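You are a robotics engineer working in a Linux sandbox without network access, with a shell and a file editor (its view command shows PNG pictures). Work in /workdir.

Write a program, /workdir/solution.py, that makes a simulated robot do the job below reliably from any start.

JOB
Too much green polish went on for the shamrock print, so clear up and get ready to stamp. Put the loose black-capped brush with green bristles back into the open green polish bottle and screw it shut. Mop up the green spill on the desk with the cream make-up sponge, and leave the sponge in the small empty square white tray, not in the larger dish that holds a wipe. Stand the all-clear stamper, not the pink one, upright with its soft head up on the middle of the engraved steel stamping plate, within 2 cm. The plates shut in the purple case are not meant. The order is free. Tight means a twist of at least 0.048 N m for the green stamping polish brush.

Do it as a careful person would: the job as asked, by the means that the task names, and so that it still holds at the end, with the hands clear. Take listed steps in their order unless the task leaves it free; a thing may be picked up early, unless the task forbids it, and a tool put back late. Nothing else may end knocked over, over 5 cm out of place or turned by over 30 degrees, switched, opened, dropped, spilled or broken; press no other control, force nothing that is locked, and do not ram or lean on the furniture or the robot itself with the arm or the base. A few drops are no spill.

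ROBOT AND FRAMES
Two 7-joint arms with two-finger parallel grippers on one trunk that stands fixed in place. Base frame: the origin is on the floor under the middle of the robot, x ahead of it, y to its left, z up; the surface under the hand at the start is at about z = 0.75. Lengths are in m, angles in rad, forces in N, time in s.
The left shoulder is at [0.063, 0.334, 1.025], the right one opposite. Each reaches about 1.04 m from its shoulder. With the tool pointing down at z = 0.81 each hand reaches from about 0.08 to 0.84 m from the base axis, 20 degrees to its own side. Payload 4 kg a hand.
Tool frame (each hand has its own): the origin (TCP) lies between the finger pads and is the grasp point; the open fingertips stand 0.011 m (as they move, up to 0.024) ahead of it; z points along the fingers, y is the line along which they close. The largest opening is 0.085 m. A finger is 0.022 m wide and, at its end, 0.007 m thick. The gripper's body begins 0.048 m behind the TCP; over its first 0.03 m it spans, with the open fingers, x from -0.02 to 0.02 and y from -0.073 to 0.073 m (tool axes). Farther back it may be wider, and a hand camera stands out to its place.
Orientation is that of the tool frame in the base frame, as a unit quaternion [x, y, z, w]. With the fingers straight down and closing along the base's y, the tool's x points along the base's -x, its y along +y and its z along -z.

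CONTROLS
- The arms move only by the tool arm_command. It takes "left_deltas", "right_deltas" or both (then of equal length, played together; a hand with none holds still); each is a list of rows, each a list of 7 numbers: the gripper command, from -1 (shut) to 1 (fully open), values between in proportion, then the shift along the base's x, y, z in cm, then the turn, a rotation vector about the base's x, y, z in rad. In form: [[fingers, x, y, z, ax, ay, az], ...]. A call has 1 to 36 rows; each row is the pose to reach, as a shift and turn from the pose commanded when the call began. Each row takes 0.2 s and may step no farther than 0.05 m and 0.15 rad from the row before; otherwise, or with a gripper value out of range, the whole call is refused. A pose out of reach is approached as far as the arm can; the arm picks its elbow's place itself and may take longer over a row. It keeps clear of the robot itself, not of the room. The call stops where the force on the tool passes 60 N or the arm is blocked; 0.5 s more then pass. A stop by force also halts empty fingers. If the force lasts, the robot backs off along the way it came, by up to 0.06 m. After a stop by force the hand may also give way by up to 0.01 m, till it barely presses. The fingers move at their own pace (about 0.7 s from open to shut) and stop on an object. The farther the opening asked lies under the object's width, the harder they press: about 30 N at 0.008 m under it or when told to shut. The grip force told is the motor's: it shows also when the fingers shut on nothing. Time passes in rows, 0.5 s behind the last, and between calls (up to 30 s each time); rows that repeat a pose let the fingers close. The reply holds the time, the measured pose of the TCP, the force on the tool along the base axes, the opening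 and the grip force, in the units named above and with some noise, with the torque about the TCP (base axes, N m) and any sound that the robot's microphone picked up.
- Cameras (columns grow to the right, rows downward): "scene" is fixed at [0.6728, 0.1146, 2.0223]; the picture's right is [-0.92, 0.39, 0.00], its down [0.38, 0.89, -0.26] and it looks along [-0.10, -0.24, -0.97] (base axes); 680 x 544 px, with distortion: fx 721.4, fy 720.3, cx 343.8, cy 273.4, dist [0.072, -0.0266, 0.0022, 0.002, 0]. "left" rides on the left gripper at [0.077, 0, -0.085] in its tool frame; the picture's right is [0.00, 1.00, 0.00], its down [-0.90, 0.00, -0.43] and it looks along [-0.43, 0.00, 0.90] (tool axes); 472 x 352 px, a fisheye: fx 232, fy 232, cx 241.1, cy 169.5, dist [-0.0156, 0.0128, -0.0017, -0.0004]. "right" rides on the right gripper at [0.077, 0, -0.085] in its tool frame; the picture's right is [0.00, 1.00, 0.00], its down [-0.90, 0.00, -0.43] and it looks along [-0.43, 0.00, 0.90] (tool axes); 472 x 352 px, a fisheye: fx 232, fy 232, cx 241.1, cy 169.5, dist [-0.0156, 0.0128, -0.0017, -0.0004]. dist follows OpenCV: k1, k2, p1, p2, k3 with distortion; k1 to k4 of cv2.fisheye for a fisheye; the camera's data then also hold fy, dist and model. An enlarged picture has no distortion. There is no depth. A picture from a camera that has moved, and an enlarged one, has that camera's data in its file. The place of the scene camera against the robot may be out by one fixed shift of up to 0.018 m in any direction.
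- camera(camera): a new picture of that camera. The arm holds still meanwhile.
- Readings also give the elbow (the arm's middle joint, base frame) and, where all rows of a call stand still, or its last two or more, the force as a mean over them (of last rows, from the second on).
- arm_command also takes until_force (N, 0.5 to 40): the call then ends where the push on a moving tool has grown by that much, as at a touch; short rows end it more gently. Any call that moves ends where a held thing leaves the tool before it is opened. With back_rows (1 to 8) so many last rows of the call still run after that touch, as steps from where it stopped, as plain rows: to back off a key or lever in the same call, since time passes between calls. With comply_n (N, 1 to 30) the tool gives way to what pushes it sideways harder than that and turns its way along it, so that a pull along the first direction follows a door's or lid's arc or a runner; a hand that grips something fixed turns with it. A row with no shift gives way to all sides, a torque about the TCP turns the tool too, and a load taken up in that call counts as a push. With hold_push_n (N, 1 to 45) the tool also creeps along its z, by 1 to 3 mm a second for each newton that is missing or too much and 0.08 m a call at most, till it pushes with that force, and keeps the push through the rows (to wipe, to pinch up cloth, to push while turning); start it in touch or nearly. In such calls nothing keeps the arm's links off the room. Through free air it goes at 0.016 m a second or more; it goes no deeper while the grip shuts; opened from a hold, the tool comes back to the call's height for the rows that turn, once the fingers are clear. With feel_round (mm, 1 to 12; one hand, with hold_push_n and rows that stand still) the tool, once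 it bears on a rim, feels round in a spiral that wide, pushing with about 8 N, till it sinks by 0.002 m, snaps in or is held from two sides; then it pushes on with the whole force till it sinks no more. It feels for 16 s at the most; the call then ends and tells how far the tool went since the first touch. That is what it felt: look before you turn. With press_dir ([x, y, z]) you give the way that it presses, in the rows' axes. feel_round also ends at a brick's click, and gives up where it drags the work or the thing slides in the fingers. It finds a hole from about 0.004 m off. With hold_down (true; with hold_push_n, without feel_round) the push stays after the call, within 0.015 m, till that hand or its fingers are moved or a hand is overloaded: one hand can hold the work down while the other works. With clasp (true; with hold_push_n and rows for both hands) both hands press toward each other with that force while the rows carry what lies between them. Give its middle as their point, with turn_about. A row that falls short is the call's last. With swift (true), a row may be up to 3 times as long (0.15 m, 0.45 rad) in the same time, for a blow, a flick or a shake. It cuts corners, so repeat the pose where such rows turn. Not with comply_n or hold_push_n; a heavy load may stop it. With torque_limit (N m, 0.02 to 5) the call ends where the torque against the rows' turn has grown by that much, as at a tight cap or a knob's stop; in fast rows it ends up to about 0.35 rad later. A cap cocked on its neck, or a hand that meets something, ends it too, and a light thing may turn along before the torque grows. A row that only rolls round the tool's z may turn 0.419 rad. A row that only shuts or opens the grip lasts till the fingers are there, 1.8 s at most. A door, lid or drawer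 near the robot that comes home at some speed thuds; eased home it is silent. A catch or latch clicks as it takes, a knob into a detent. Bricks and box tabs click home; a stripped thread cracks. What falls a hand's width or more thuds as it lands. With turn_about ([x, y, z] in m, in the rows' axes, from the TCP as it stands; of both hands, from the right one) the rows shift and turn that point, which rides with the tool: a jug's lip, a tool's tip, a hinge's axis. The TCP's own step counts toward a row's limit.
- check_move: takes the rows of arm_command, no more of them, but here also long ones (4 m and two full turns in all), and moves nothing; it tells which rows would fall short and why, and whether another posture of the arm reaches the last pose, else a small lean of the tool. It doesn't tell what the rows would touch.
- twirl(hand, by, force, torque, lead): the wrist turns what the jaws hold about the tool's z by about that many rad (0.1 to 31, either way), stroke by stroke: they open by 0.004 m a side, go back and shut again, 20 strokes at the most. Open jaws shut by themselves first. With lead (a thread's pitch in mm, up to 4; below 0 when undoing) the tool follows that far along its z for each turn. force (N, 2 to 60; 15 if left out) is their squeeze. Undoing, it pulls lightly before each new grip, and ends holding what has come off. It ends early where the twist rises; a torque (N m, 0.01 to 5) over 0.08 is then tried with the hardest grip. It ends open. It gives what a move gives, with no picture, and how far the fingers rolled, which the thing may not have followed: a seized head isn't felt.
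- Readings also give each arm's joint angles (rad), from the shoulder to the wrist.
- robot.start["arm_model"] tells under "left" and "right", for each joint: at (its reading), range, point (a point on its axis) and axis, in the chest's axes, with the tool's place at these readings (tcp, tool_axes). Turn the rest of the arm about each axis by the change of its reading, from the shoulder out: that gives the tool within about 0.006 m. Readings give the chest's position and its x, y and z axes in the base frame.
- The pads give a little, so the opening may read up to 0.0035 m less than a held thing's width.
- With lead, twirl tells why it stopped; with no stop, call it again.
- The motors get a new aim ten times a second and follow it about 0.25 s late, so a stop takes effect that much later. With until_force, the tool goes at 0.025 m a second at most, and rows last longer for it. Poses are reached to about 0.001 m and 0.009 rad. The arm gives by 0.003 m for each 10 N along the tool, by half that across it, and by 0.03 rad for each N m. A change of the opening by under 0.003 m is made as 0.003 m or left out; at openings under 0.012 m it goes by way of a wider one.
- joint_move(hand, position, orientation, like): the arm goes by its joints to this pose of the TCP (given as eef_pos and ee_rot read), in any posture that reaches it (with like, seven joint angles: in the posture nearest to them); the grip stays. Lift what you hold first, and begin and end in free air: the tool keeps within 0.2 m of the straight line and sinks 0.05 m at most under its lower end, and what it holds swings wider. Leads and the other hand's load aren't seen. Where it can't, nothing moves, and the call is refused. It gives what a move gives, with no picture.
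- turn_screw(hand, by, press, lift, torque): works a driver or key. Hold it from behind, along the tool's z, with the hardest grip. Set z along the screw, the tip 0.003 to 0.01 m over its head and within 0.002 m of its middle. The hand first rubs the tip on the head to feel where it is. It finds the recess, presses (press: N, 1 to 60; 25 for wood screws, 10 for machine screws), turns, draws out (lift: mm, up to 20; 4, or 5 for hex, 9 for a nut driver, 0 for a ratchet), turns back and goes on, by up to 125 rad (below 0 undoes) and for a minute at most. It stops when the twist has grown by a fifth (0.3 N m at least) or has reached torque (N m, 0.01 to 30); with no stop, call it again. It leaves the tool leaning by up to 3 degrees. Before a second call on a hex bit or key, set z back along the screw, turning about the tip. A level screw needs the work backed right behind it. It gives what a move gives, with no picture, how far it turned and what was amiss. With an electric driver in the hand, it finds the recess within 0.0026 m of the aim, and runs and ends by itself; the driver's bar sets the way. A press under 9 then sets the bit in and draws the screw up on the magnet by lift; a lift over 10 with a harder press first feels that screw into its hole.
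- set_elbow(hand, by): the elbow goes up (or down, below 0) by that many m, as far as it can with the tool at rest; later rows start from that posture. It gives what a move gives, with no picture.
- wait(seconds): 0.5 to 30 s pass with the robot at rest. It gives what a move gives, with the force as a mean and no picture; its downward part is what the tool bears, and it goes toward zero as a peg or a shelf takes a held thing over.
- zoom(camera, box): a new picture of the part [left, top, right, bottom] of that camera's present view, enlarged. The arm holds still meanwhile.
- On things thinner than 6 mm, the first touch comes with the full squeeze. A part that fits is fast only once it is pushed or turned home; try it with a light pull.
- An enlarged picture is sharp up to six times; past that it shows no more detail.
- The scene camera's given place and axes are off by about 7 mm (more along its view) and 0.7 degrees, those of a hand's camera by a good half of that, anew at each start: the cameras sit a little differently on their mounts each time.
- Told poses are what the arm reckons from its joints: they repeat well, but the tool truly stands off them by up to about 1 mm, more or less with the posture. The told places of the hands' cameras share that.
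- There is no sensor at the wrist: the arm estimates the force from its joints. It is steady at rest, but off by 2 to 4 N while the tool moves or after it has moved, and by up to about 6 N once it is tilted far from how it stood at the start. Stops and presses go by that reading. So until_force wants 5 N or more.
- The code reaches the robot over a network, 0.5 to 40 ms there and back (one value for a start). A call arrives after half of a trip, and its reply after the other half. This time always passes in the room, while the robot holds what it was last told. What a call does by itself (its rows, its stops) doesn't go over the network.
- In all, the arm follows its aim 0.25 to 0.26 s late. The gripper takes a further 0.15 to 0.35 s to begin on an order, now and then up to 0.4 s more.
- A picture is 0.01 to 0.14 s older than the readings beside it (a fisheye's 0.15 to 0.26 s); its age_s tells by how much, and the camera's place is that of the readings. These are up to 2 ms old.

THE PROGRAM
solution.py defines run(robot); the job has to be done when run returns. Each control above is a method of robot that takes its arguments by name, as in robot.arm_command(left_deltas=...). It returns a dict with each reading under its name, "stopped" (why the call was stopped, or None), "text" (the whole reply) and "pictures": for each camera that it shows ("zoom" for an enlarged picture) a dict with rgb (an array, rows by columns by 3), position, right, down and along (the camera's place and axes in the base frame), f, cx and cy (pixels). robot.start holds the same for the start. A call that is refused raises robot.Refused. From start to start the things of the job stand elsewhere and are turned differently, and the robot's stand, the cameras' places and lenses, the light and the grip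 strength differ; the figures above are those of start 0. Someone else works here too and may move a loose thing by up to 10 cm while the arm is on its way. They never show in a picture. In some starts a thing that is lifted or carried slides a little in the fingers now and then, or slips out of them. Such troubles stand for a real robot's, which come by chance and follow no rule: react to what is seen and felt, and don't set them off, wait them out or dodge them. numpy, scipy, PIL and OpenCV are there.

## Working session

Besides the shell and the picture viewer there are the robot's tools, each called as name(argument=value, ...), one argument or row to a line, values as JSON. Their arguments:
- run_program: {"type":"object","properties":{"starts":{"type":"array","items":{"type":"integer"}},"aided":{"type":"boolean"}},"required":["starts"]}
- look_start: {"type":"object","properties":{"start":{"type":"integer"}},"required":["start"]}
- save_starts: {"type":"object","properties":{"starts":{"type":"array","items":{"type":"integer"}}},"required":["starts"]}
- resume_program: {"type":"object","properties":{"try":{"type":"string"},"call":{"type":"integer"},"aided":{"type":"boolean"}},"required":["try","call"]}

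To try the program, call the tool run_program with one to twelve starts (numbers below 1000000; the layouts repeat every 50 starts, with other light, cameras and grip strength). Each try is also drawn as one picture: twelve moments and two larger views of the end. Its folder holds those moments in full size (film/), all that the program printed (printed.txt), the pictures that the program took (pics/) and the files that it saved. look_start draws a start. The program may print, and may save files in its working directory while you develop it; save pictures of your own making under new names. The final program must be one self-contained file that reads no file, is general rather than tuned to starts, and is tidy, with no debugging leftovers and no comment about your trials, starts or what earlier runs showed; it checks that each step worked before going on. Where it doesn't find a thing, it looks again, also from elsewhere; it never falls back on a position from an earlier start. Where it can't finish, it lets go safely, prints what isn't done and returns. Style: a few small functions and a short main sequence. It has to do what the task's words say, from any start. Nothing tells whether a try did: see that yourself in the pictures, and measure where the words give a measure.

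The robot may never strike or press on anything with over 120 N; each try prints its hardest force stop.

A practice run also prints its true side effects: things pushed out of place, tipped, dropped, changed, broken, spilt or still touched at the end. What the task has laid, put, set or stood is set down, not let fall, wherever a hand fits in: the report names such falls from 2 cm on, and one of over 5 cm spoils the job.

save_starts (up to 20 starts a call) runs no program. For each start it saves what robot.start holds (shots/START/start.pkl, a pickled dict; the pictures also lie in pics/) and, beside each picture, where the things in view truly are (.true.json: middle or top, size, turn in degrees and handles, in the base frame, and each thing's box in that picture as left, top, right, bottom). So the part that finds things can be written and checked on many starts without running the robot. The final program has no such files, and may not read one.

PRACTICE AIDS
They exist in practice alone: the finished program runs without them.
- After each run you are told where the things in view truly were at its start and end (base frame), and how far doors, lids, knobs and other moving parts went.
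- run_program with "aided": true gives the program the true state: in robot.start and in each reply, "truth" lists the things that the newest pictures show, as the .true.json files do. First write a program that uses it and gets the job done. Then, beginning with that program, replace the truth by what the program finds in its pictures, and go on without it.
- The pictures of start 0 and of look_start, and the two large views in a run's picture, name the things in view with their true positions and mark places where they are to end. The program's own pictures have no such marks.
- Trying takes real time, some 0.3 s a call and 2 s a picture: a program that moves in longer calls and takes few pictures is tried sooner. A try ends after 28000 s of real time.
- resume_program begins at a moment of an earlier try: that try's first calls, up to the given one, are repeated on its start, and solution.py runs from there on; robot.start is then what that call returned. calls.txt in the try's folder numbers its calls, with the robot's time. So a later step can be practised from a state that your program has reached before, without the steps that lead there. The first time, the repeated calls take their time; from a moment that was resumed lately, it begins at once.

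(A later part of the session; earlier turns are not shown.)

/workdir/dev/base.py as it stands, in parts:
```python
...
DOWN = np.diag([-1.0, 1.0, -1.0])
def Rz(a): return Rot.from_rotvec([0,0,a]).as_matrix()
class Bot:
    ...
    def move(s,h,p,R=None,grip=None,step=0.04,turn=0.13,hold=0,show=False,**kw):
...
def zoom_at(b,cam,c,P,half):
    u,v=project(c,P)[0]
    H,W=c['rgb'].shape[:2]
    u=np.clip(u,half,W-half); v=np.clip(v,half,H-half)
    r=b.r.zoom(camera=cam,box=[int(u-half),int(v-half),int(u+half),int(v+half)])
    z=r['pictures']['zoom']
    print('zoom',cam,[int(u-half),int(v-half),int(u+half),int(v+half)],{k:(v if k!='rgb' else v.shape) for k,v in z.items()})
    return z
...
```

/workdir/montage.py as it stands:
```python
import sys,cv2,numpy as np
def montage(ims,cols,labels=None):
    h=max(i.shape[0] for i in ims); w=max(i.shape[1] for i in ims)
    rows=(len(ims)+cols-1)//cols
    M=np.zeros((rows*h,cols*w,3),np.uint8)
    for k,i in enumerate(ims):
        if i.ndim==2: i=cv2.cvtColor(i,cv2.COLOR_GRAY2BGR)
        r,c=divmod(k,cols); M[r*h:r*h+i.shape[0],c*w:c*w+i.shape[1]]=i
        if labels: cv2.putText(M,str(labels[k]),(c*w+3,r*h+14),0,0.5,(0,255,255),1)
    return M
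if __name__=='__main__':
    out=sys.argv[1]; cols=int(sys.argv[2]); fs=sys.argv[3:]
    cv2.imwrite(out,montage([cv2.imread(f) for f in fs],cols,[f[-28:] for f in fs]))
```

```bash
cd /workdir; ls . dev runs; cat > dev/kin.py <<'E'
import numpy as np,pickle
from scipy.spatial.transform import Rotation as Rot
np.set_printoptions(precision=3,suppress=True,linewidth=200)
st=pickle.load(open('/workdir/shots/0/start.pkl','rb'))
CH=np.array([0,0,1.0248])
def rot(a,t):
    K=np.array([[0,-a[2],a[1]],[a[2],0,-a[0]],[-a[1],a[0],0]]); return np.eye(3)+np.sin(t)*K+(1-np.cos(t))*K@K
class Arm:
    def __init__(s,h):
        m=st['arm_model'][h]; s.q0=np.array(m['at']); s.P=np.array(m['point'])+CH; s.A=np.array(m['axis']); s.A/=np.linalg.norm(s.A,axis=1)[:,None]
        s.t=np.array(m['tcp'])+CH; s.R=np.array(m['tool_axes']).T; s.lim=np.array(m['range'])
    def fk(s,q):
        R=np.eye(3); t=np.zeros(3); P=[];A=[]
        for i in range(7):
            P.append(R@s.P[i]+t); A.append(R@s.A[i])
            r=rot(s.A[i],q[i]-s.q0[i]); t=R@(s.P[i]-r@s.P[i])+t; R=R@r
        return R@s.t+t,R@s.R,np.array(P),np.array(A)
    def ik(s,p,R,q,it=100):
        q=np.array(q,float)
        for _ in range(it):
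            t,Q,P,A=s.fk(q); e=np.r_[p-t,0.3*Rot.from_matrix(R@Q.T).as_rotvec()]
            if np.linalg.norm(e)<1e-4: break
            J=np.r_[np.cross(A,t-P).T,0.3*A.T]
            d=J.T@np.linalg.solve(J@J.T+1e-4*np.eye(6),e); d*=min(1,0.3/np.abs(d).max())
            q=np.clip(q+d,s.lim[:,0]+0.02,s.lim[:,1]-0.02)
        return q,np.linalg.norm(e)
def tool(heading, lean, up=True):
    h=np.array([np.cos(heading),np.sin(heading),0]); z=np.sin(lean)*h+np.cos(lean)*np.array([0,0,-1.])
    x=np.cos(lean)*h+np.sin(lean)*np.array([0,0,1.])
    if not up: x=-x
    return np.stack([x,np.cross(z,x),z],1)
E
cd dev; python3 -c "
from kin import *
for s in [0,1,2,3,5]:
    x=pickle.load(open(f'/workdir/shots/{s}/start.pkl','rb')); print(x['left_joint angles'],x['right_joint angles'],x['left_elbow'],x['right_elbow'])
    print(Arm('right').fk(x['right_joint angles'])[0]-x['right_eef_pos'])
"; cd ..; python3 montage.py view/m1.png 2 runs/003_start0/film.png
```

```text
.:
dev
montage.py
pics
runs
shots
solution.py
start0
view

dev:
base.py
e1.py
e2.py

runs:
003_start0
004_start1
[0.688, 0.309, -0.094, 1.473, 0.03, 1.361, 2.358] [0.578, 0.471, 1.182, 1.405, -0.435, 1.546, -2.569] [0.1622, 0.254, 1.4261] [0.229, -0.2312, 1.397]
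[-0.  0.  0.]
[0.014, 0.295, -0.586, 1.438, 0.162, 1.456, 2.543] [-0.435, 0.538, -1.012, 1.566, 0.469, 1.3, 2.498] [0.1789, 0.3351, 1.428] [0.248, -0.426, 1.389]
[ 0. -0. -0.]
[0.103, 0.335, -0.518, 1.496, 0.168, 1.354, 2.51] [-0.443, 0.466, -0.949, 1.538, 0.386, 1.337, 2.594] [0.1949, 0.3218, 1.423] [0.223, -0.416, 1.4029]
[ 0.    -0.001 -0.   ]
[0.03, 0.6, -0.714, 1.229, 0.382, 1.443, 2.44] [-0.55, 0.377, -1.262, 1.548, 0.358, 1.478, 2.419] [0.2949, 0.3299, 1.3741] [0.1818, -0.416, 1.4182]
[0. 0. 0.]
[0.318, 0.398, -0.38, 1.295, 0.145, 1.475, 2.456] [0.469, 0.431, 0.874, 1.599, -0.342, 1.272, -2.679] [0.214, 0.2849, 1.4141] [0.224, -0.255, 1.405]
[0. 0. 0.]
```

View /workdir/runs/003_start0/film.png

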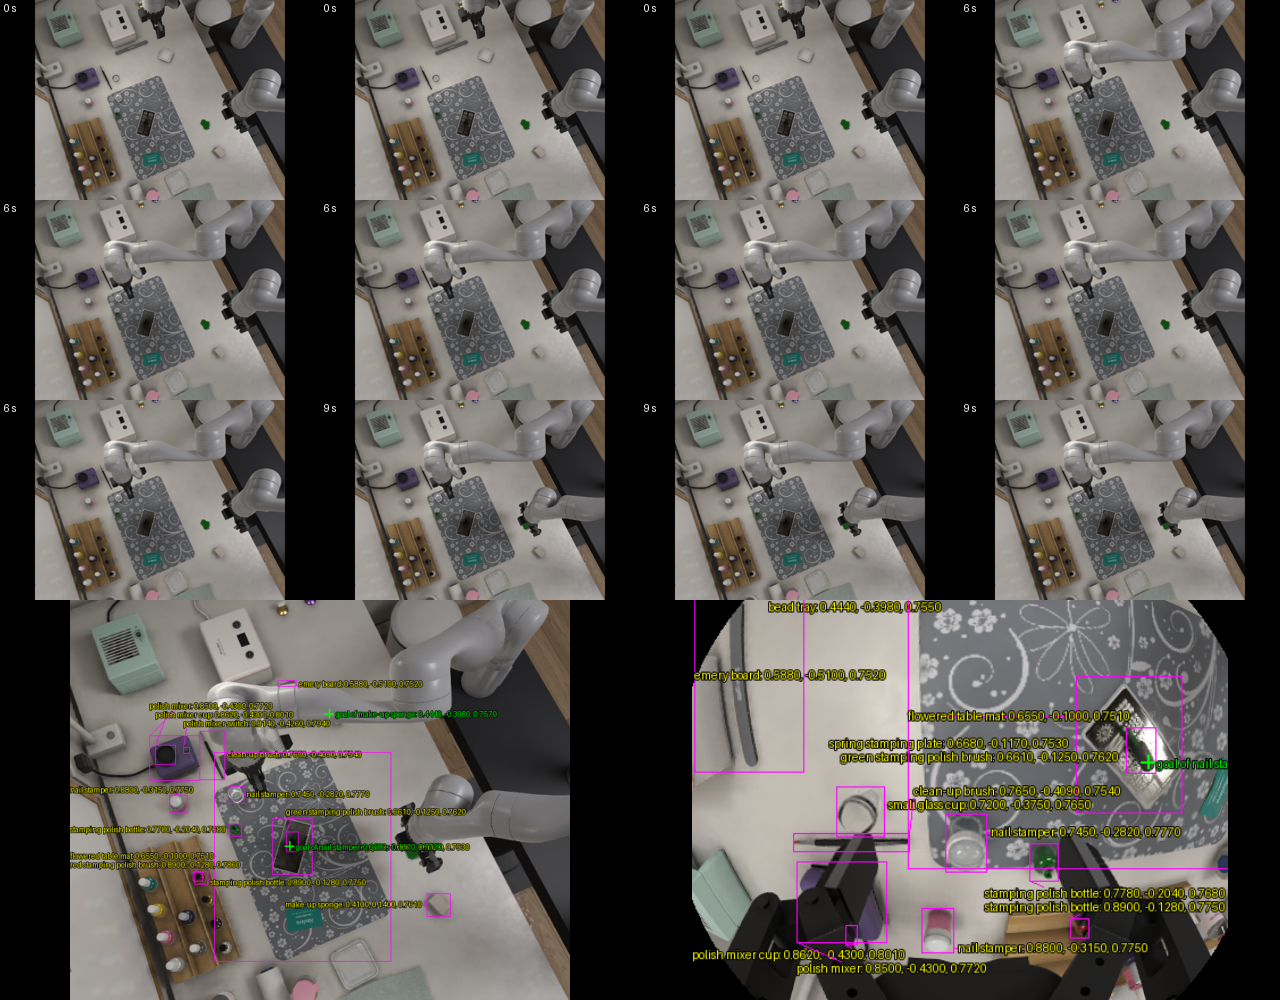

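```bash
cd /workdir; cat > dev/e2.py <<'E'
def run(robot):
    b=Bot(robot)
    b.move('right',[0.6,-0.2,0.85],DOWN)
    b.move('left',[0.5,0.1,1.0],Rz(-2.0)@DOWN)
    b.move('left',[0.45,-0.05,1.0],tool(-np.pi/4,0))
    b.move('left',[0.45,-0.05,1.0],tool(-np.pi/4,np.radians(85)),show=True)
    def shot():
        c=robot.camera(camera='left')['pictures']['left']
        zoom_at(b,'left',c,[0.6,-0.2,0.96],105)
    b.move('right',[0.6,-0.2,0.85],Rz(-np.pi/4)@DOWN,show=True)
    shot()
    b.move('right',[0.6,-0.2,0.85],grip=-0.6,hold=4)
    shot()
    b.move('right',[0.6,-0.2,0.85],Rz(-3*np.pi/4)@DOWN,show=True)
    shot()
    b.move('right',[0.6,-0.2,0.85],Rz(-5*np.pi/4)@DOWN,show=True)
    shot()
E
cat dev/base.py dev/e2.py > solution.py
```

```text
(no output)
```

run_program(
  starts=[1],
  aided=true,
)

```text
start 1: the program ran to its end; ended at 17 s after 16 calls; force stops 0; side effects: none; picture: runs/005_start1/film.png
truly, at the start (base frame, m): stamping polish bottle middle [0.687, -0.229, 0.768], turned 2.0 degrees; make-up sponge middle [0.51, 0.19, 0.761]; bead tray middle [0.463, -0.366, 0.755], turned 77.0 degrees; nail stamper middle [0.678, -0.059, 0.777], turned -160.0 degrees; spring stamping plate middle [0.768, -0.067, 0.753], turned -128.0 degrees; emery board middle [0.688, -0.46, 0.752], turned 0.0 degrees; thirty second key middle [0.685, -0.535, 0.829], slid to -0.0 (shut 0.0, open 0.002); green stamping polish brush middle [0.761, -0.075, 0.762], turned 116.0 degrees; flowered table mat middle [0.755, -0.05, 0.751], turned -90.0 degrees; small glass cup middle [0.82, -0.325, 0.765], turned -90.0 degrees
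truly, at the end (base frame, m): stamping polish bottle middle [0.687, -0.229, 0.768], turned 2.0 degrees; make-up sponge middle [0.51, 0.19, 0.761]; bead tray middle [0.463, -0.366, 0.755], turned 77.0 degrees; nail stamper middle [0.678, -0.059, 0.777], turned -160.0 degrees; spring stamping plate middle [0.768, -0.067, 0.753], turned -128.0 degrees; green stamping polish brush middle [0.761, -0.075, 0.762], turned 116.0 degrees; flowered table mat middle [0.755, -0.05, 0.751], turned -90.0 degrees; small glass cup middle [0.82, -0.325, 0.765], turned -90.0 degrees; emery board middle [0.688, -0.46, 0.752], turned 0.0 degrees; clean-up brush middle [0.865, -0.359, 0.754], turned -86.0 degrees; thirty second key middle [0.685, -0.535, 0.829], slid to -0.0 (shut 0.0, open 0.002); scraper card middle [0.805, 0.098, 0.752], turned -12.0 degrees; wipe dish middle [0.74, 0.235, 0.754], turned -86.0 degrees; lint-free wipe middle [0.745, 0.232, 0.755], its own corners [[0.709, 0.261, 0.755], [0.719, 0.202, 0.755], [0.78, 0.204, 0.755], [0.77, 0.263, 0.755]], 100% lying open; nail curing lamp middle [0.71, -0.58, 0.789], turned -90.0 degrees; polish mixer middle [0.95, -0.38, 0.772], turned -90.0 degrees
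truly, parts that move: thirty second key slides from 0 (shut) to 2 (open) mm: -0 at the start, -0 to -0 on the way, -0 at the end; polish mixer cup slides from 0 (shut) to 3 (open) mm: -0 at the start, -0 to -0 on the way, -0 at the end
ay([ 0.1547, -0.8911,  0.4265]), 'along': array([ 0.0984, -0.4157, -0.9042]), 'f': 344.3, 'cx': 138.4, 'cy': 47.2, 'age_s': 0.188, 'rgb': (472, 472, 3)}
right -> [ 0.6  -0.2   0.85] err [0.0001 0.0004 0.0003] rot 0.004 F [1.1, -0.3, 0.7] open 0.0163 None []
clock: 13.7
left_eef_pos: [0.4751, 0.1136, 1.0249]
left_ee_rot: [0.64, 0.769, 0.01, 0.005]
left_wrist_force: [3.0, 0.6, 0.6]
left_moment: [-0.02, 0.64, 0.21]
left_opening: 0.0853
left_grip_force: 0.1
left_joint angles: [-0.112, 1.189, -2.014, 1.414, 1.244, 2.046, 3.067]
left_elbow: [0.4439, 0.388, 1.187]
right_eef_pos: [0.6001, -0.1996, 0.8503]
right_ee_rot: [0.924, 0.382, 0.0, -0.002]
right_wrist_force: [1.1, -0.3, 0.7]
right_moment: [0.06, 0.08, -0.15]
right_opening: 0.0163
right_grip_force: 0.0
right_joint angles: [0.105, 0.78, -0.232, 1.37, 0.187, 1.014, 0.412]
right_elbow: [0.354, -0.305, 1.3249]
right joints allow a turn about the tool's z of: [4.189, -3.142]
chest position: [0.0002, 0.0, 1.0245]
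chest axes: [[1.0, 0.0, -0.0001], [0.0, 1.0, 0.0], [0.0001, 0.0, 1.0]]
zoom left [173, 142, 383, 352] {'position': array([0.4595, 0.189 , 1.1103]), 'right': array([0.983 , 0.182 , 0.0234]), 'down': array([ 0.1548, -0.8912,  0.4264]), 'along': array([ 0.0985, -0.4156, -0.9042]), 'f': 344.3, 'cx': 138.4, 'cy': 47.2, 'age_s': 0.18, 'rgb': (472, 472, 3)}
right -> [ 0.6  -0.2   0.85] err [ 0.0001 -0.0005 -0.0004] rot 0.003 F [0.3, 1.1, 0.4] open 0.0163 None []
clock: 16.9
left_eef_pos: [0.475, 0.1135, 1.025]
left_ee_rot: [0.64, 0.769, 0.01, 0.005]
left_wrist_force: [2.7, 0.1, 0.8]
left_moment: [0.04, 0.58, 0.23]
left_opening: 0.0853
left_grip_force: 0.0
left_joint angles: [-0.112, 1.189, -2.014, 1.414, 1.244, 2.046, 3.067]
left_elbow: [0.4439, 0.388, 1.187]
right_eef_pos: [0.6001, -0.2005, 0.8496]
right_ee_rot: [0.924, -0.383, -0.001, -0.001]
right_wrist_force: [0.3, 1.1, 0.4]
right_moment: [-0.19, 0.03, -0.08]
right_opening: 0.0163
right_grip_force: 0.1
right_joint angles: [0.33, 0.764, 0.176, 1.382, -0.148, 1.009, -0.906]
right_elbow: [0.338, -0.2408, 1.3279]
right joints allow a turn about the tool's z of: [2.618, -4.712]
chest position: [0.0001, 0.0, 1.0245]
chest axes: [[1.0, 0.0, 0.0], [0.0, 1.0, 0.0001], [0.0, -0.0001, 1.0]]
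zoom left [173, 142, 383, 352] {'position': array([0.4595, 0.189 , 1.1102]), 'right': array([0.983 , 0.182 , 0.0234]), 'down': array([ 0.1548, -0.8911,  0.4265]), 'along': array([ 0.0984, -0.4157, -0.9042]), 'f': 344.3, 'cx': 138.4, 'cy': 47.2, 'age_s': 0.206, 'rgb': (472, 472, 3)}
```

```bash
cd /workdir; cd dev; python3 -c "
from kin import *
for h,sg in (('left',1),('right',-1)):
    a=Arm(h)
    q,e=a.ik(np.array([0.45,sg*0.25,1.0]),tool(-sg*0.3,0),[0,0.4,-0.3,1.5,0.1,1.3,0]); print(h,q,e,a.fk(q)[2][3])
"; cd ..
cat > dev/base.py <<'E'
import numpy as np, cv2, pickle
from scipy.spatial.transform import Rotation as Rot
np.set_printoptions(precision=4,suppress=True,linewidth=200)
UP=np.array([0,0,1.]); rad=np.radians
def turn(v): return Rot.from_rotvec(v).as_matrix()
def level(a): return np.array([np.cos(a),np.sin(a),0.])
def wrap(a): return (a+np.pi)%(2*np.pi)-np.pi
def tool(heading, lean=0.0):
    h=level(heading); z=np.sin(lean)*h-np.cos(lean)*UP; x=np.cos(lean)*h+np.sin(lean)*UP
    return np.stack([x,np.cross(z,x),z],1)
def split(R):
    ax=np.cross(-UP,R[:,2]); n=np.linalg.norm(ax)
    swing=ax/max(n,1e-9)*np.arctan2(n,-R[2,2]); x=turn(-swing)@R[:,0]
    return np.arctan2(x[1],x[0]),swing
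class Hand:
    last=None
    def __init__(s,robot,side):
        s.r=robot; s.side=side; Hand.last=robot.start; s.sg=1 if side=='left' else -1; s.ahead=-s.sg*0.5; s.gap=s.read('opening')
    def read(s,k): return Hand.last[s.side+'_'+k]
    @property
    def pos(s): return np.array(s.read('eef_pos'))
    @property
    def rot(s): return Rot.from_quat(s.read('ee_rot')).as_matrix()
    def call(s,name,**kw):
        Hand.last=getattr(s.r,name)(**kw); return Hand.last
    def rows(s,pos,rot,gap,step,spin=0.13):
        p0,R0=s.pos,s.rot
        (a0,s0),(a1,s1)=split(R0),split(rot); da=wrap(a1-s.ahead)-wrap(a0-s.ahead)
        n=int(max(1,np.ceil(np.linalg.norm(pos-p0)/step),np.ceil((abs(da)+np.linalg.norm(s1-s0))/spin)))
        return [(p0+(pos-p0)*t,turn(s0+(s1-s0)*t)@tool(a0+da*t)) for t in np.arange(1,n+1)/n]
    def move(s,pos=None,rot=None,gap=None,step=0.04,hold=0,fine=False,show=False,quiet=False,**kw):
        pos=s.pos if pos is None else np.array(pos,float); rot=s.rot if rot is None else rot
        if gap is not None: s.gap=gap
        g=float(np.clip(s.gap/0.0425-1,-1,1))
        path=s.rows(pos,rot,gap,step); path+=[path[-1]]*hold
        while path:
            part,path=path[:22],path[22:]; p0,R0=s.pos,s.rot
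            rows=[[g,*map(float,100*(p-p0)),*map(float,Rot.from_matrix(R@R0.T).as_rotvec())] for p,R in part]
            r=s.call('arm_command',**{s.side+'_deltas':rows},**kw)
            if r['stopped']: break
        if not quiet: print(s.side,'->',pos,'err',(s.pos-pos)*1000,'rot',round(Rot.from_matrix(s.rot@rot.T).magnitude(),4),'F',s.read('wrist_force'),'open',s.read('opening'),s.read('grip_force'),'q',np.round(s.read('joint angles'),2),r['stopped'],r['clock'])
        if show: print(r['text'])
        if fine:
            for _ in range(3):
                if np.linalg.norm(s.pos-pos)<0.0003: break
                s.move(pos,rot,quiet=quiet)
        return r
    def grip(s,gap):
        s.gap=gap; g=float(np.clip(s.gap/0.0425-1,-1,1))
        s.call('arm_command',**{s.side+'_deltas':[[g,0,0,0,0,0,0]]*2})
        print(s.side,'grip',gap,s.read('opening'),s.read('grip_force'),Hand.last['clock'])
    def home(s):
        p=[0.42,s.sg*0.27,1.02]; R=tool(-s.sg*0.3)
        s.call('joint_move',hand=s.side,position=p,orientation=Rot.from_matrix(R).as_quat().tolist(),like=[0,0.4,-0.3,1.5,0.1,1.3,0])
        print('home',s.side,s.read('joint angles'),Hand.last['clock'],Hand.last['stopped'])
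    def shot(s): return s.call('camera',camera=s.side)['pictures'][s.side]
def project(c,P):
    P=np.atleast_2d(P)-c['position']
    X=np.stack([P@c['right'],P@c['down'],P@c['along']],1)
    K=np.array([[c['f'],0,c['cx']],[0,c.get('fy',c['f']),c['cy']],[0,0,1.]])
    if c.get('model')=='fisheye':
        return cv2.fisheye.projectPoints(X[None],np.zeros(3),np.zeros(3),K,np.array(c['dist'],float))[0][0]
    return cv2.projectPoints(X,np.zeros(3),np.zeros(3),K,np.array(c.get('dist',np.zeros(5)),float))[0][:,0]
def zoom_at(robot,cam,c,P,half):
    u,v=project(c,P)[0]
    H,W=c['rgb'].shape[:2]
    u=np.clip(u,half,W-half); v=np.clip(v,half,H-half)
    return robot.zoom(camera=cam,box=[int(u-half),int(v-half),int(u+half),int(v+half)])['pictures']['zoom']
def truth(reply,name):
    for t in reply.get('truth',[]):
        if t['name']==name: return t
E
cat > dev/e2.py <<'E'
def run(robot):
    L,R=Hand(robot,'left'),Hand(robot,'right')
    L.home(); R.home()
    R.move([0.62,-0.15,0.85],tool(rad(-45)),fine=True)
    L.move([0.48,-0.01,0.97],tool(rad(-45),rad(80)))
    def shot():
        c=L.shot(); zoom_at(robot,'left',c,[0.62,-0.15,0.94],105)
    shot()
    R.grip(0.016); shot()
    R.move([0.62,-0.15,0.85],tool(rad(45)),fine=True); shot()
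    R.move([0.62,-0.15,0.85],tool(rad(135)),fine=True); shot()
E
cat dev/base.py dev/e2.py > solution.py
```

```text
left [-0.037  0.279 -0.305  1.7    0.09   1.176  0.008] 1.6762929297227352e-05 [0.174 0.34  1.43 ]
right [-0.037  0.279 -0.305  1.7    0.09   1.176  0.008] 1.6781975745617257e-05 [ 0.174 -0.34   1.43 ]
```

run_program(
  starts=[0],
  aided=true,
)

```text
start 0: the program crashed; ended at 25 s after 9 calls; force stops 0; side effects: none; picture: runs/006_start0/film.png
truly, at the start (base frame, m): stamping polish bottle middle [0.778, -0.204, 0.768], turned 81.0 degrees; make-up sponge middle [0.41, 0.14, 0.761]; bead tray middle [0.444, -0.398, 0.755], turned -135.0 degrees; nail stamper middle [0.745, -0.282, 0.777], turned 9.0 degrees; spring stamping plate middle [0.668, -0.117, 0.753], turned -128.0 degrees; thirty second key middle [0.585, -0.585, 0.829], slid to -0.0 (shut 0.0, open 0.002); emery board middle [0.588, -0.51, 0.752], turned 0.0 degrees; nail curing lamp middle [0.61, -0.63, 0.789], turned -90.0 degrees; sixty second key middle [0.585, -0.675, 0.829], slid to -0.0 (shut 0.0, open 0.002); small glass cup middle [0.72, -0.375, 0.765], turned -90.0 degrees; clean-up brush middle [0.765, -0.409, 0.754], turned -86.0 degrees; polish mixer switch middle [0.814, -0.426, 0.794], slid to 0.0 (shut 0.0, open 0.009); wipe dish middle [0.64, 0.185, 0.754], turned -86.0 degrees; lint-free wipe middle [0.645, 0.182, 0.755], its own corners [[0.609, 0.211, 0.755], [0.619, 0.152, 0.755], [0.68, 0.154, 0.755], [0.67, 0.213, 0.755]], 100% lying open; flowered table mat middle [0.655, -0.1, 0.751], turned -90.0 degrees; green stamping polish brush middle [0.661, -0.125, 0.762], turned 115.0 degrees
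truly, at the end (base frame, m): stamping polish bottle middle [0.778, -0.204, 0.768], turned 81.0 degrees; make-up sponge middle [0.41, 0.14, 0.761]; bead tray middle [0.444, -0.398, 0.755], turned -135.0 degrees; nail stamper middle [0.745, -0.282, 0.777], turned 9.0 degrees; spring stamping plate middle [0.668, -0.117, 0.753], turned -128.0 degrees; green stamping polish brush middle [0.661, -0.125, 0.762], turned 115.0 degrees; flowered table mat middle [0.655, -0.1, 0.751], turned -90.0 degrees; scraper card middle [0.705, 0.048, 0.752], turned -12.0 degrees; small glass cup middle [0.72, -0.375, 0.765], turned -90.0 degrees; red stamping polish brush middle [0.89, -0.128, 0.786], turned -75.0 degrees; stamping polish bottle middle [0.89, -0.128, 0.775], turned -75.0 degrees; gold stamping polish brush middle [0.89, -0.072, 0.786], turned -84.0 degrees; stamping polish bottle middle [0.89, -0.072, 0.775], turned -84.0 degrees; black stamping polish brush middle [0.89, -0.016, 0.786], turned -93.0 degrees; clean-up brush middle [0.765, -0.409, 0.754], turned -86.0 degrees; stamping polish bottle middle [0.89, -0.016, 0.775], turned -93.0 degrees
truly, parts that move: thirty second key slides from 0 (shut) to 2 (open) mm: -0 at the start, -0 to -0 on the way, -0 at the end; sixty second key slides from 0 (shut) to 2 (open) mm: -0 at the start, -0 to -0 on the way, -0 at the end; polish mixer switch slides from 0 (shut) to 9 (open) mm: 0 at the start, 0 to 0 on the way, 0 at the end; remover pump lid turns from 0 (shut) to 150 (open) degrees: 0.1 at the start, 0.1 to 0.1 on the way, 0.1 at the end; plate case lid turns from 0 (shut) to 110 (open) degrees: -0 at the start, -0 to -0 on the way, -0 at the end
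home left [-0.202, 0.194, -0.435, 1.749, 0.084, 1.215, 0.045] 7.4 None
home right [-0.192, 0.197, -0.426, 1.745, 0.086, 1.218, 0.047] 15.6 None
right -> [ 0.62 -0.15  0.85] err [ 0.   0.1 -0.2] rot 0.007 F [-0.5, 1.4, -1.5] open 0.0853 0.0 q [ 0.25  0.84 -0.12  1.22  0.11  1.09 -1.17] None 18.1
left -> [ 0.48 -0.01  0.97] err [ 0.1 -0.6  0.1] rot 0.0034 F [3.2, 4.3, -0.6] open 0.0853 0.1 q [-0.24  1.44 -1.37  2.52 -0.07 -1.45  1.37] None 22.8
right grip 0.016 0.016 0.1 24.6
Traceback (most recent call last):
  File "solution.py", line 81, in run
    R.move([0.62,-0.15,0.85],tool(rad(45)),fine=True); shot()
    ~~~~~~^^^^^^^^^^^^^^^^^^^^^^^^^^^^^^^^^^^^^^^^^^^
  File "solution.py", line 35, in move
    path=s.rows(pos,rot,gap,step); path+=[path[-1]]*hold
  File "solution.py", line 27, in rows
    p0,R0=s.pos,s.rot
          ^^^^^
  File "solution.py", line 21, in pos
    def pos(s): return np.array(s.read('eef_pos'))
                                ~~~~~~^^^^^^^^^^^
  File "solution.py", line 19, in read
    def read(s,k): return Hand.last[s.side+'_'+k]
                          ~~~~~~~~~^^^^^^^^^^^^^^
KeyError: 'right_eef_pos'
```

```bash
cd /workdir; sed -i 's/Hand.last=getattr(s.r,name)(\*\*kw); return Hand.last/r=getattr(s.r,name)(**kw); Hand.last={**Hand.last,**r}; return r/' dev/base.py; cat dev/base.py dev/e2.py > solution.py
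```

```text
(no output)
```

run_program(
  starts=[0],
  aided=true,
)

```text
start 0: the program ran to its end; ended at 39 s after 24 calls; force stops 0; side effects: none; picture: runs/007_start0/film.png
truly, at the start (base frame, m): stamping polish bottle middle [0.778, -0.204, 0.768], turned 81.0 degrees; make-up sponge middle [0.41, 0.14, 0.761]; bead tray middle [0.444, -0.398, 0.755], turned -135.0 degrees; nail stamper middle [0.745, -0.282, 0.777], turned 9.0 degrees; spring stamping plate middle [0.668, -0.117, 0.753], turned -128.0 degrees; thirty second key middle [0.585, -0.585, 0.829], slid to -0.0 (shut 0.0, open 0.002); emery board middle [0.588, -0.51, 0.752], turned 0.0 degrees; nail curing lamp middle [0.61, -0.63, 0.789], turned -90.0 degrees; sixty second key middle [0.585, -0.675, 0.829], slid to -0.0 (shut 0.0, open 0.002); small glass cup middle [0.72, -0.375, 0.765], turned -90.0 degrees; clean-up brush middle [0.765, -0.409, 0.754], turned -86.0 degrees; polish mixer switch middle [0.814, -0.426, 0.794], slid to 0.0 (shut 0.0, open 0.009); wipe dish middle [0.64, 0.185, 0.754], turned -86.0 degrees; lint-free wipe middle [0.645, 0.182, 0.755], its own corners [[0.609, 0.211, 0.755], [0.619, 0.152, 0.755], [0.68, 0.154, 0.755], [0.67, 0.213, 0.755]], 100% lying open; flowered table mat middle [0.655, -0.1, 0.751], turned -90.0 degrees; green stamping polish brush middle [0.661, -0.125, 0.762], turned 115.0 degrees
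truly, at the end (base frame, m): stamping polish bottle middle [0.778, -0.204, 0.768], turned 81.0 degrees; make-up sponge middle [0.41, 0.14, 0.761]; bead tray middle [0.444, -0.398, 0.755], turned -135.0 degrees; nail stamper middle [0.745, -0.282, 0.777], turned 9.0 degrees; spring stamping plate middle [0.668, -0.117, 0.753], turned -128.0 degrees; green stamping polish brush middle [0.661, -0.125, 0.762], turned 115.0 degrees; flowered table mat middle [0.655, -0.1, 0.751], turned -90.0 degrees; scraper card middle [0.705, 0.048, 0.752], turned -12.0 degrees; small glass cup middle [0.72, -0.375, 0.765], turned -90.0 degrees; red stamping polish brush middle [0.89, -0.128, 0.786], turned -75.0 degrees; stamping polish bottle middle [0.89, -0.128, 0.775], turned -75.0 degrees; gold stamping polish brush middle [0.89, -0.072, 0.786], turned -84.0 degrees; stamping polish bottle middle [0.89, -0.072, 0.775], turned -84.0 degrees; black stamping polish brush middle [0.89, -0.016, 0.786], turned -93.0 degrees; clean-up brush middle [0.765, -0.409, 0.754], turned -86.0 degrees; stamping polish bottle middle [0.89, -0.016, 0.775], turned -93.0 degrees
truly, parts that move: thirty second key slides from 0 (shut) to 2 (open) mm: -0 at the start, -0 to -0 on the way, -0 at the end; sixty second key slides from 0 (shut) to 2 (open) mm: -0 at the start, -0 to -0 on the way, -0 at the end; polish mixer switch slides from 0 (shut) to 9 (open) mm: 0 at the start, 0 to 0 on the way, 0 at the end; remover pump lid turns from 0 (shut) to 150 (open) degrees: 0.1 at the start, 0.1 to 0.1 on the way, 0.1 at the end; plate case lid turns from 0 (shut) to 110 (open) degrees: -0 at the start, -0 to -0 on the way, -0 at the end
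home left [-0.204, 0.197, -0.443, 1.751, 0.093, 1.215, 0.04] 7.4 None
home right [-0.202, 0.197, -0.436, 1.745, 0.087, 1.22, 0.045] 15.6 None
right -> [ 0.62 -0.15  0.85] err [ 0.  -0.7  0.7] rot 0.0042 F [-0.3, 1.1, -1.4] open 0.0853 0.0 q [ 0.24  0.84 -0.14  1.22  0.12  1.09 -1.17] None 18.7
right -> [ 0.62 -0.15  0.85] err [ 0.4  0.7 -0.5] rot 0.0042 F [-1.5, 1.5, -0.1] open 0.0853 0.1 q [ 0.24  0.84 -0.14  1.22  0.12  1.09 -1.17] None 19.4
right -> [ 0.62 -0.15  0.85] err [-0.9 -0.2 -0.6] rot 0.0086 F [-1.2, 1.7, -1.5] open 0.0853 0.0 q [ 0.24  0.84 -0.14  1.24  0.11  1.07 -1.18] None 20.9
right -> [ 0.62 -0.15  0.85] err [ 0.   0.2 -0.2] rot 0.0042 F [-0.4, 1.5, -1.9] open 0.0853 0.1 q [ 0.24  0.84 -0.14  1.23  0.11  1.08 -1.17] None 21.6
left -> [ 0.48 -0.01  0.97] err [-0.4  0.2 -0.1] rot 0.009 F [0.6, 3.9, -0.7] open 0.0853 0.0 q [-0.24  1.32 -1.26  2.52 -0.03 -1.41  1.2 ] None 26.1
right grip 0.016 0.016 0.0 27.9
right -> [ 0.62 -0.15  0.85] err [ 0.8  0.5 -0.3] rot 0.0054 F [-1.5, 0.4, -1.0] open 0.016 0.1 q [ 0.06  0.9  -0.52  1.22  0.44  1.13  0.19] None 31.1
right -> [ 0.62 -0.15  0.85] err [-0.5 -0.5  0.3] rot 0.0061 F [-0.5, 1.9, -0.1] open 0.016 0.1 q [ 0.06  0.9  -0.52  1.21  0.44  1.14  0.19] None 32.0
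right -> [ 0.62 -0.15  0.85] err [ 0.4 -0.3  0.8] rot 0.0065 F [0.2, 1.6, -0.8] open 0.016 0.1 q [ 0.06  0.9  -0.51  1.22  0.44  1.13  0.18] None 32.7
right -> [ 0.62 -0.15  0.85] err [-0.2  0.2 -0.4] rot 0.0054 F [-0.4, 0.3, 0.7] open 0.016 0.0 q [ 0.06  0.9  -0.51  1.22  0.44  1.13  0.19] None 33.4
right -> [ 0.62 -0.15  0.85] err [-0.5 -0.2 -0.3] rot 0.0063 F [-0.7, 0.8, -0.7] open 0.016 0.1 q [-0.07  1.   -0.85  1.22  0.74  1.24  1.58] None 36.7
right -> [ 0.62 -0.15  0.85] err [ 1.1  0.7 -0.3] rot 0.004 F [-1.0, 0.6, -1.4] open 0.016 0.0 q [-0.07  1.   -0.86  1.2   0.73  1.25  1.59] None 37.5
right -> [ 0.62 -0.15  0.85] err [-0.6  0.   0.7] rot 0.0045 F [-0.6, 0.6, -2.1] open 0.016 0.3 q [-0.07  1.   -0.86  1.21  0.73  1.25  1.59] None 38.2
right -> [ 0.62 -0.15  0.85] err [ 0.1 -0.3 -0.3] rot 0.0045 F [0.0, 0.9, -1.1] open 0.016 0.1 q [-0.07  1.   -0.85  1.21  0.74  1.24  1.58] None 38.9
```

```bash
cd /workdir; R=$(ls -d runs/* | tail -1); python3 montage.py view/m1.png 4 $R/pics/*zoom*.png $(ls $R/pics/*left*.png | tail -4)
```

```text
(no output)
```

View /workdir/view/m1.png

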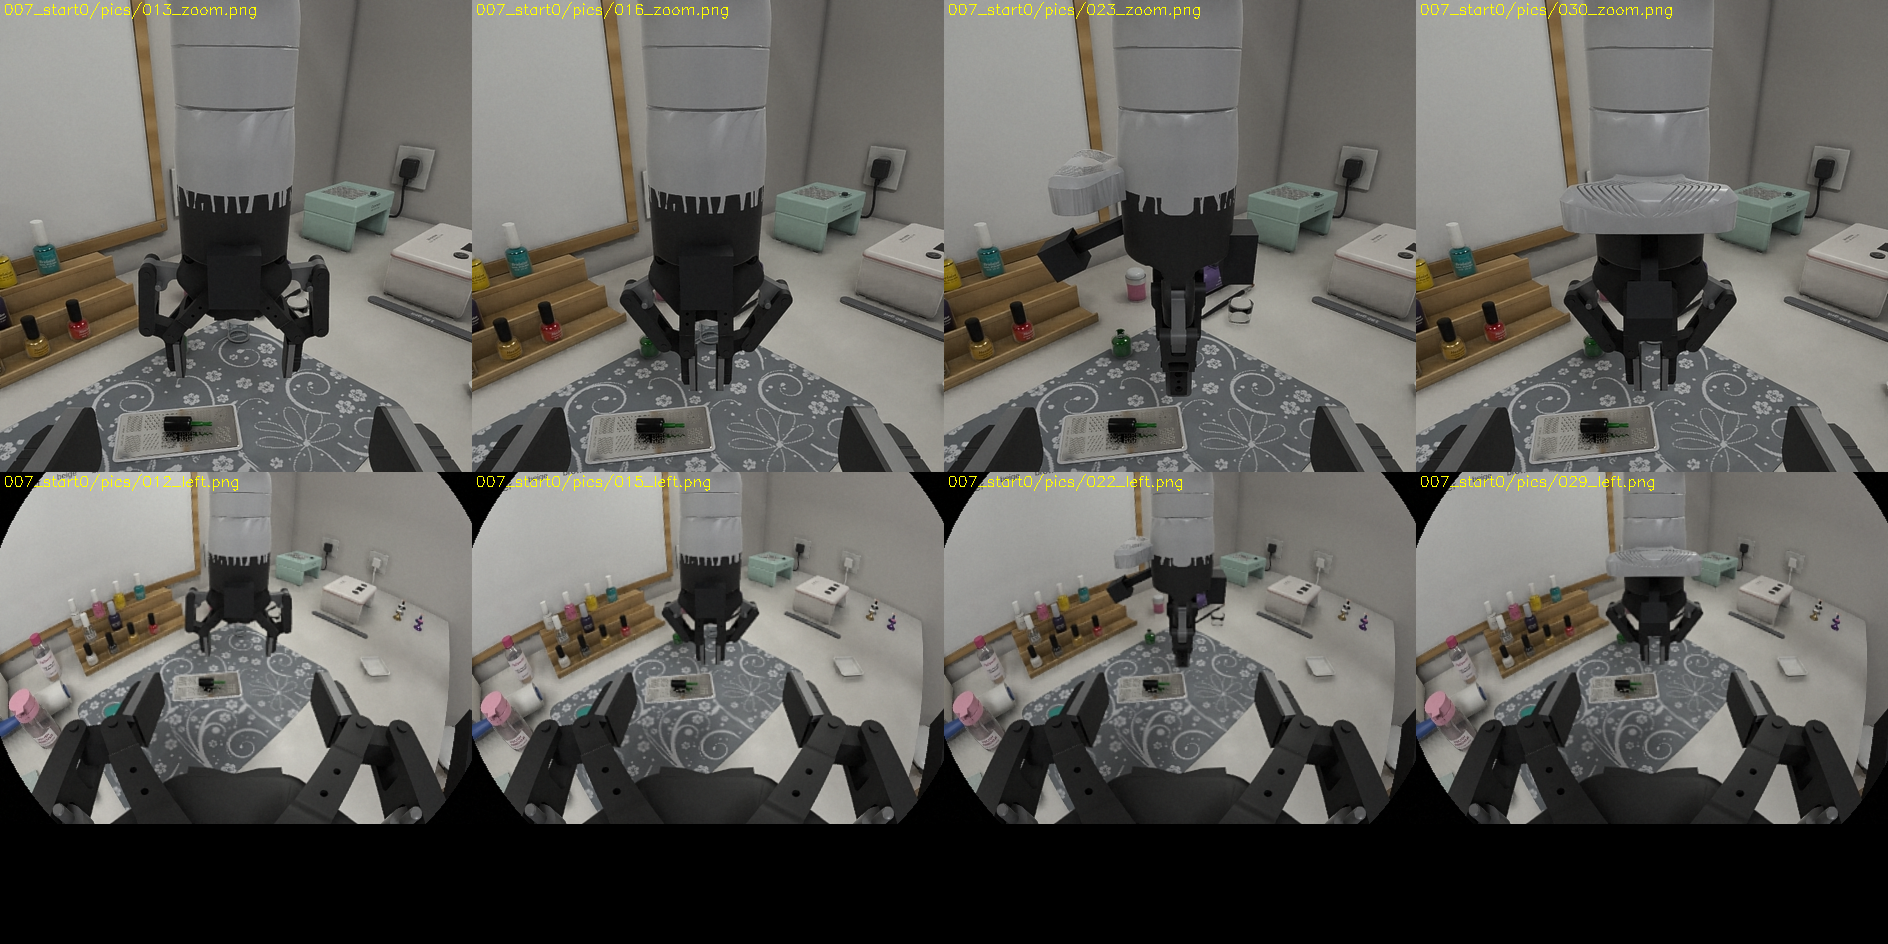

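```bash
cd /workdir; cat > dev/meas.py <<'E'
import sys; sys.path.insert(0,'dev')
from base import *
import json
def load(f):
    c={k:(np.array(v) if isinstance(v,list) else v) for k,v in json.load(open(f[:-4]+'.json')).items()}
    c['rgb']=cv2.imread(f)[:,:,::-1].copy(); return c
def plane_view(c,O,ex,ey,xs,ys):
    X,Y=np.meshgrid(xs,ys); P=O+X[...,None]*ex+Y[...,None]*ey
    uv=project(c,P.reshape(-1,3)).reshape(*X.shape,2).astype(np.float32)
    return cv2.remap(c['rgb'],uv[...,0],uv[...,1],cv2.INTER_CUBIC)
if __name__=='__main__':
    out=[]
    for f in ['023','016']:
        c=load(f'runs/007_start0/pics/{f}_zoom.png')
        xs=np.arange(-0.12,0.12,0.00033); ys=np.arange(0.22,-0.04,-0.00033)
        v=plane_view(c,np.array([0.62,-0.15,0.85]),level(rad(45)),UP,xs,ys)[:,:,::-1].copy()
        v=np.clip(255*(v/255.)**0.6,0,255).astype(np.uint8)
        for k in range(-12,13,2):
            u=int((k/100+0.12)/0.00033); cv2.line(v,(u,0),(u,2000),(0,200,255),1); cv2.putText(v,str(k),(u+2,12),0,0.45,(0,0,255))
        for k in range(-4,23,2):
            u=int((0.22-k/100)/0.00033); cv2.line(v,(0,u),(2000,u),(0,200,255),1); cv2.putText(v,str(k),(2,u-2),0,0.45,(0,0,255))
        out.append(v)
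    cv2.imwrite('view/m1.png',np.hstack(out))
E
python3 dev/meas.py
```

```text
(no output)
```

View /workdir/view/m1.png

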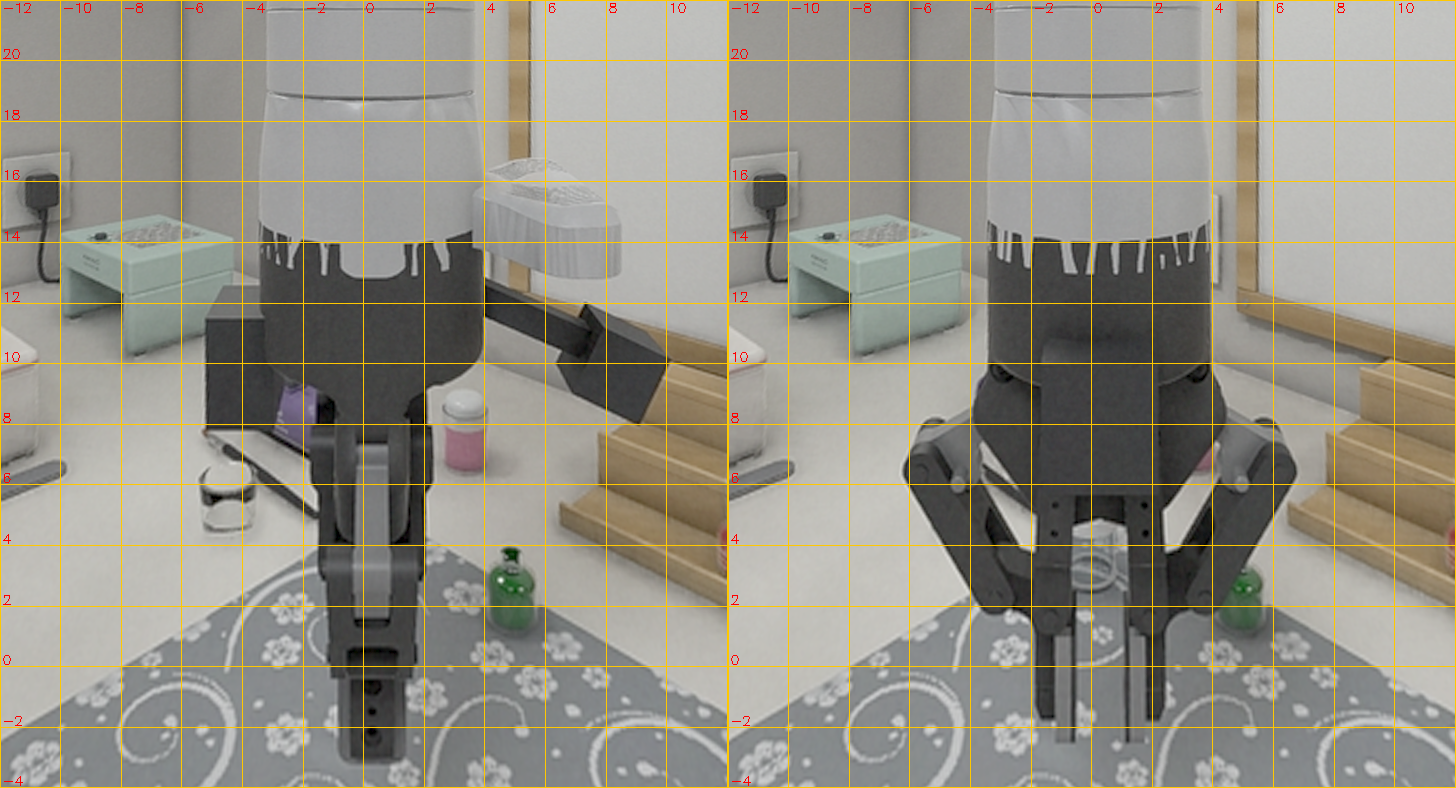

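```bash
cd /workdir; cat > dev/e3.py <<'E'
def run(robot):
    L,R=Hand(robot,'left'),Hand(robot,'right')
    L.home(); R.home()
    bottle=np.array(truth(robot.start,'stamping polish bottle')['centre'])
    c=np.array(truth(robot.start,'green stamping polish brush')['centre']); c[2]=0.754
    a=rad(-128); d=level(a); cap=c-0.010*d
    T=tool(a+np.pi)
    R.move(cap+UP*0.08,T,gap=0.04); R.move(cap+UP*0.0255,T,step=0.015)
    R.grip(0.0); print(R.shot() and truth(Hand.last,'green stamping polish brush'))
    R.move(cap+UP*0.035,T,step=0.01)
    a=rad(-30); d=level(a); T=tool(a+np.pi)
    R.move(cap+UP*0.035,T)
    R.move(cap+UP*0.026,T,step=0.005); R.grip(0.035); R.move(cap+UP*0.08,T)
    lean=rad(55); T=tool(a,lean)
    R.move(cap+UP*0.08-0.04*d,T)
    c0=R.shot(); zoom_at(robot,'right',c0,cap,45); t=truth(Hand.last,'green stamping polish brush'); print(t)
    c=np.array(t['centre']); c[2]=0.754; top=c-0.024*d
    g=top-0.002*d+UP*0.0245
    R.move(g+UP*0.03,T); R.move(g,T,step=0.01); R.grip(0.0)
    tip=R.rot.T@(top+0.048*d+UP*0.0075-R.pos); print('tip',tip)
    c0=R.shot(); zoom_at(robot,'right',c0,R.pos+R.rot@tip,45)
    R.move(g+UP*0.07,T,step=0.02)
    T=tool(rad(-100),lean-np.pi/2)
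    mouth=np.array([bottle[0],bottle[1],0.786])
    R.move(mouth+UP*0.02-T@tip,T)
    L.move(mouth+[0.02,0.14,0.10],tool(rad(80),rad(-40)))
    def look():
        c0=R.shot(); zoom_at(robot,'right',c0,mouth+UP*0.01,45); print([t for t in Hand.last['truth'] if 'green' in t['name'] or t['name']=='stamping polish bottle' and t['centre'][2]<0.77])
        c0=L.shot(); zoom_at(robot,'left',c0,mouth+UP*0.01,40)
    R.move(mouth+UP*0.004-T@tip,T,step=0.01); look()
E
cat dev/base.py dev/e3.py > solution.py
```

```text
(no output)
```

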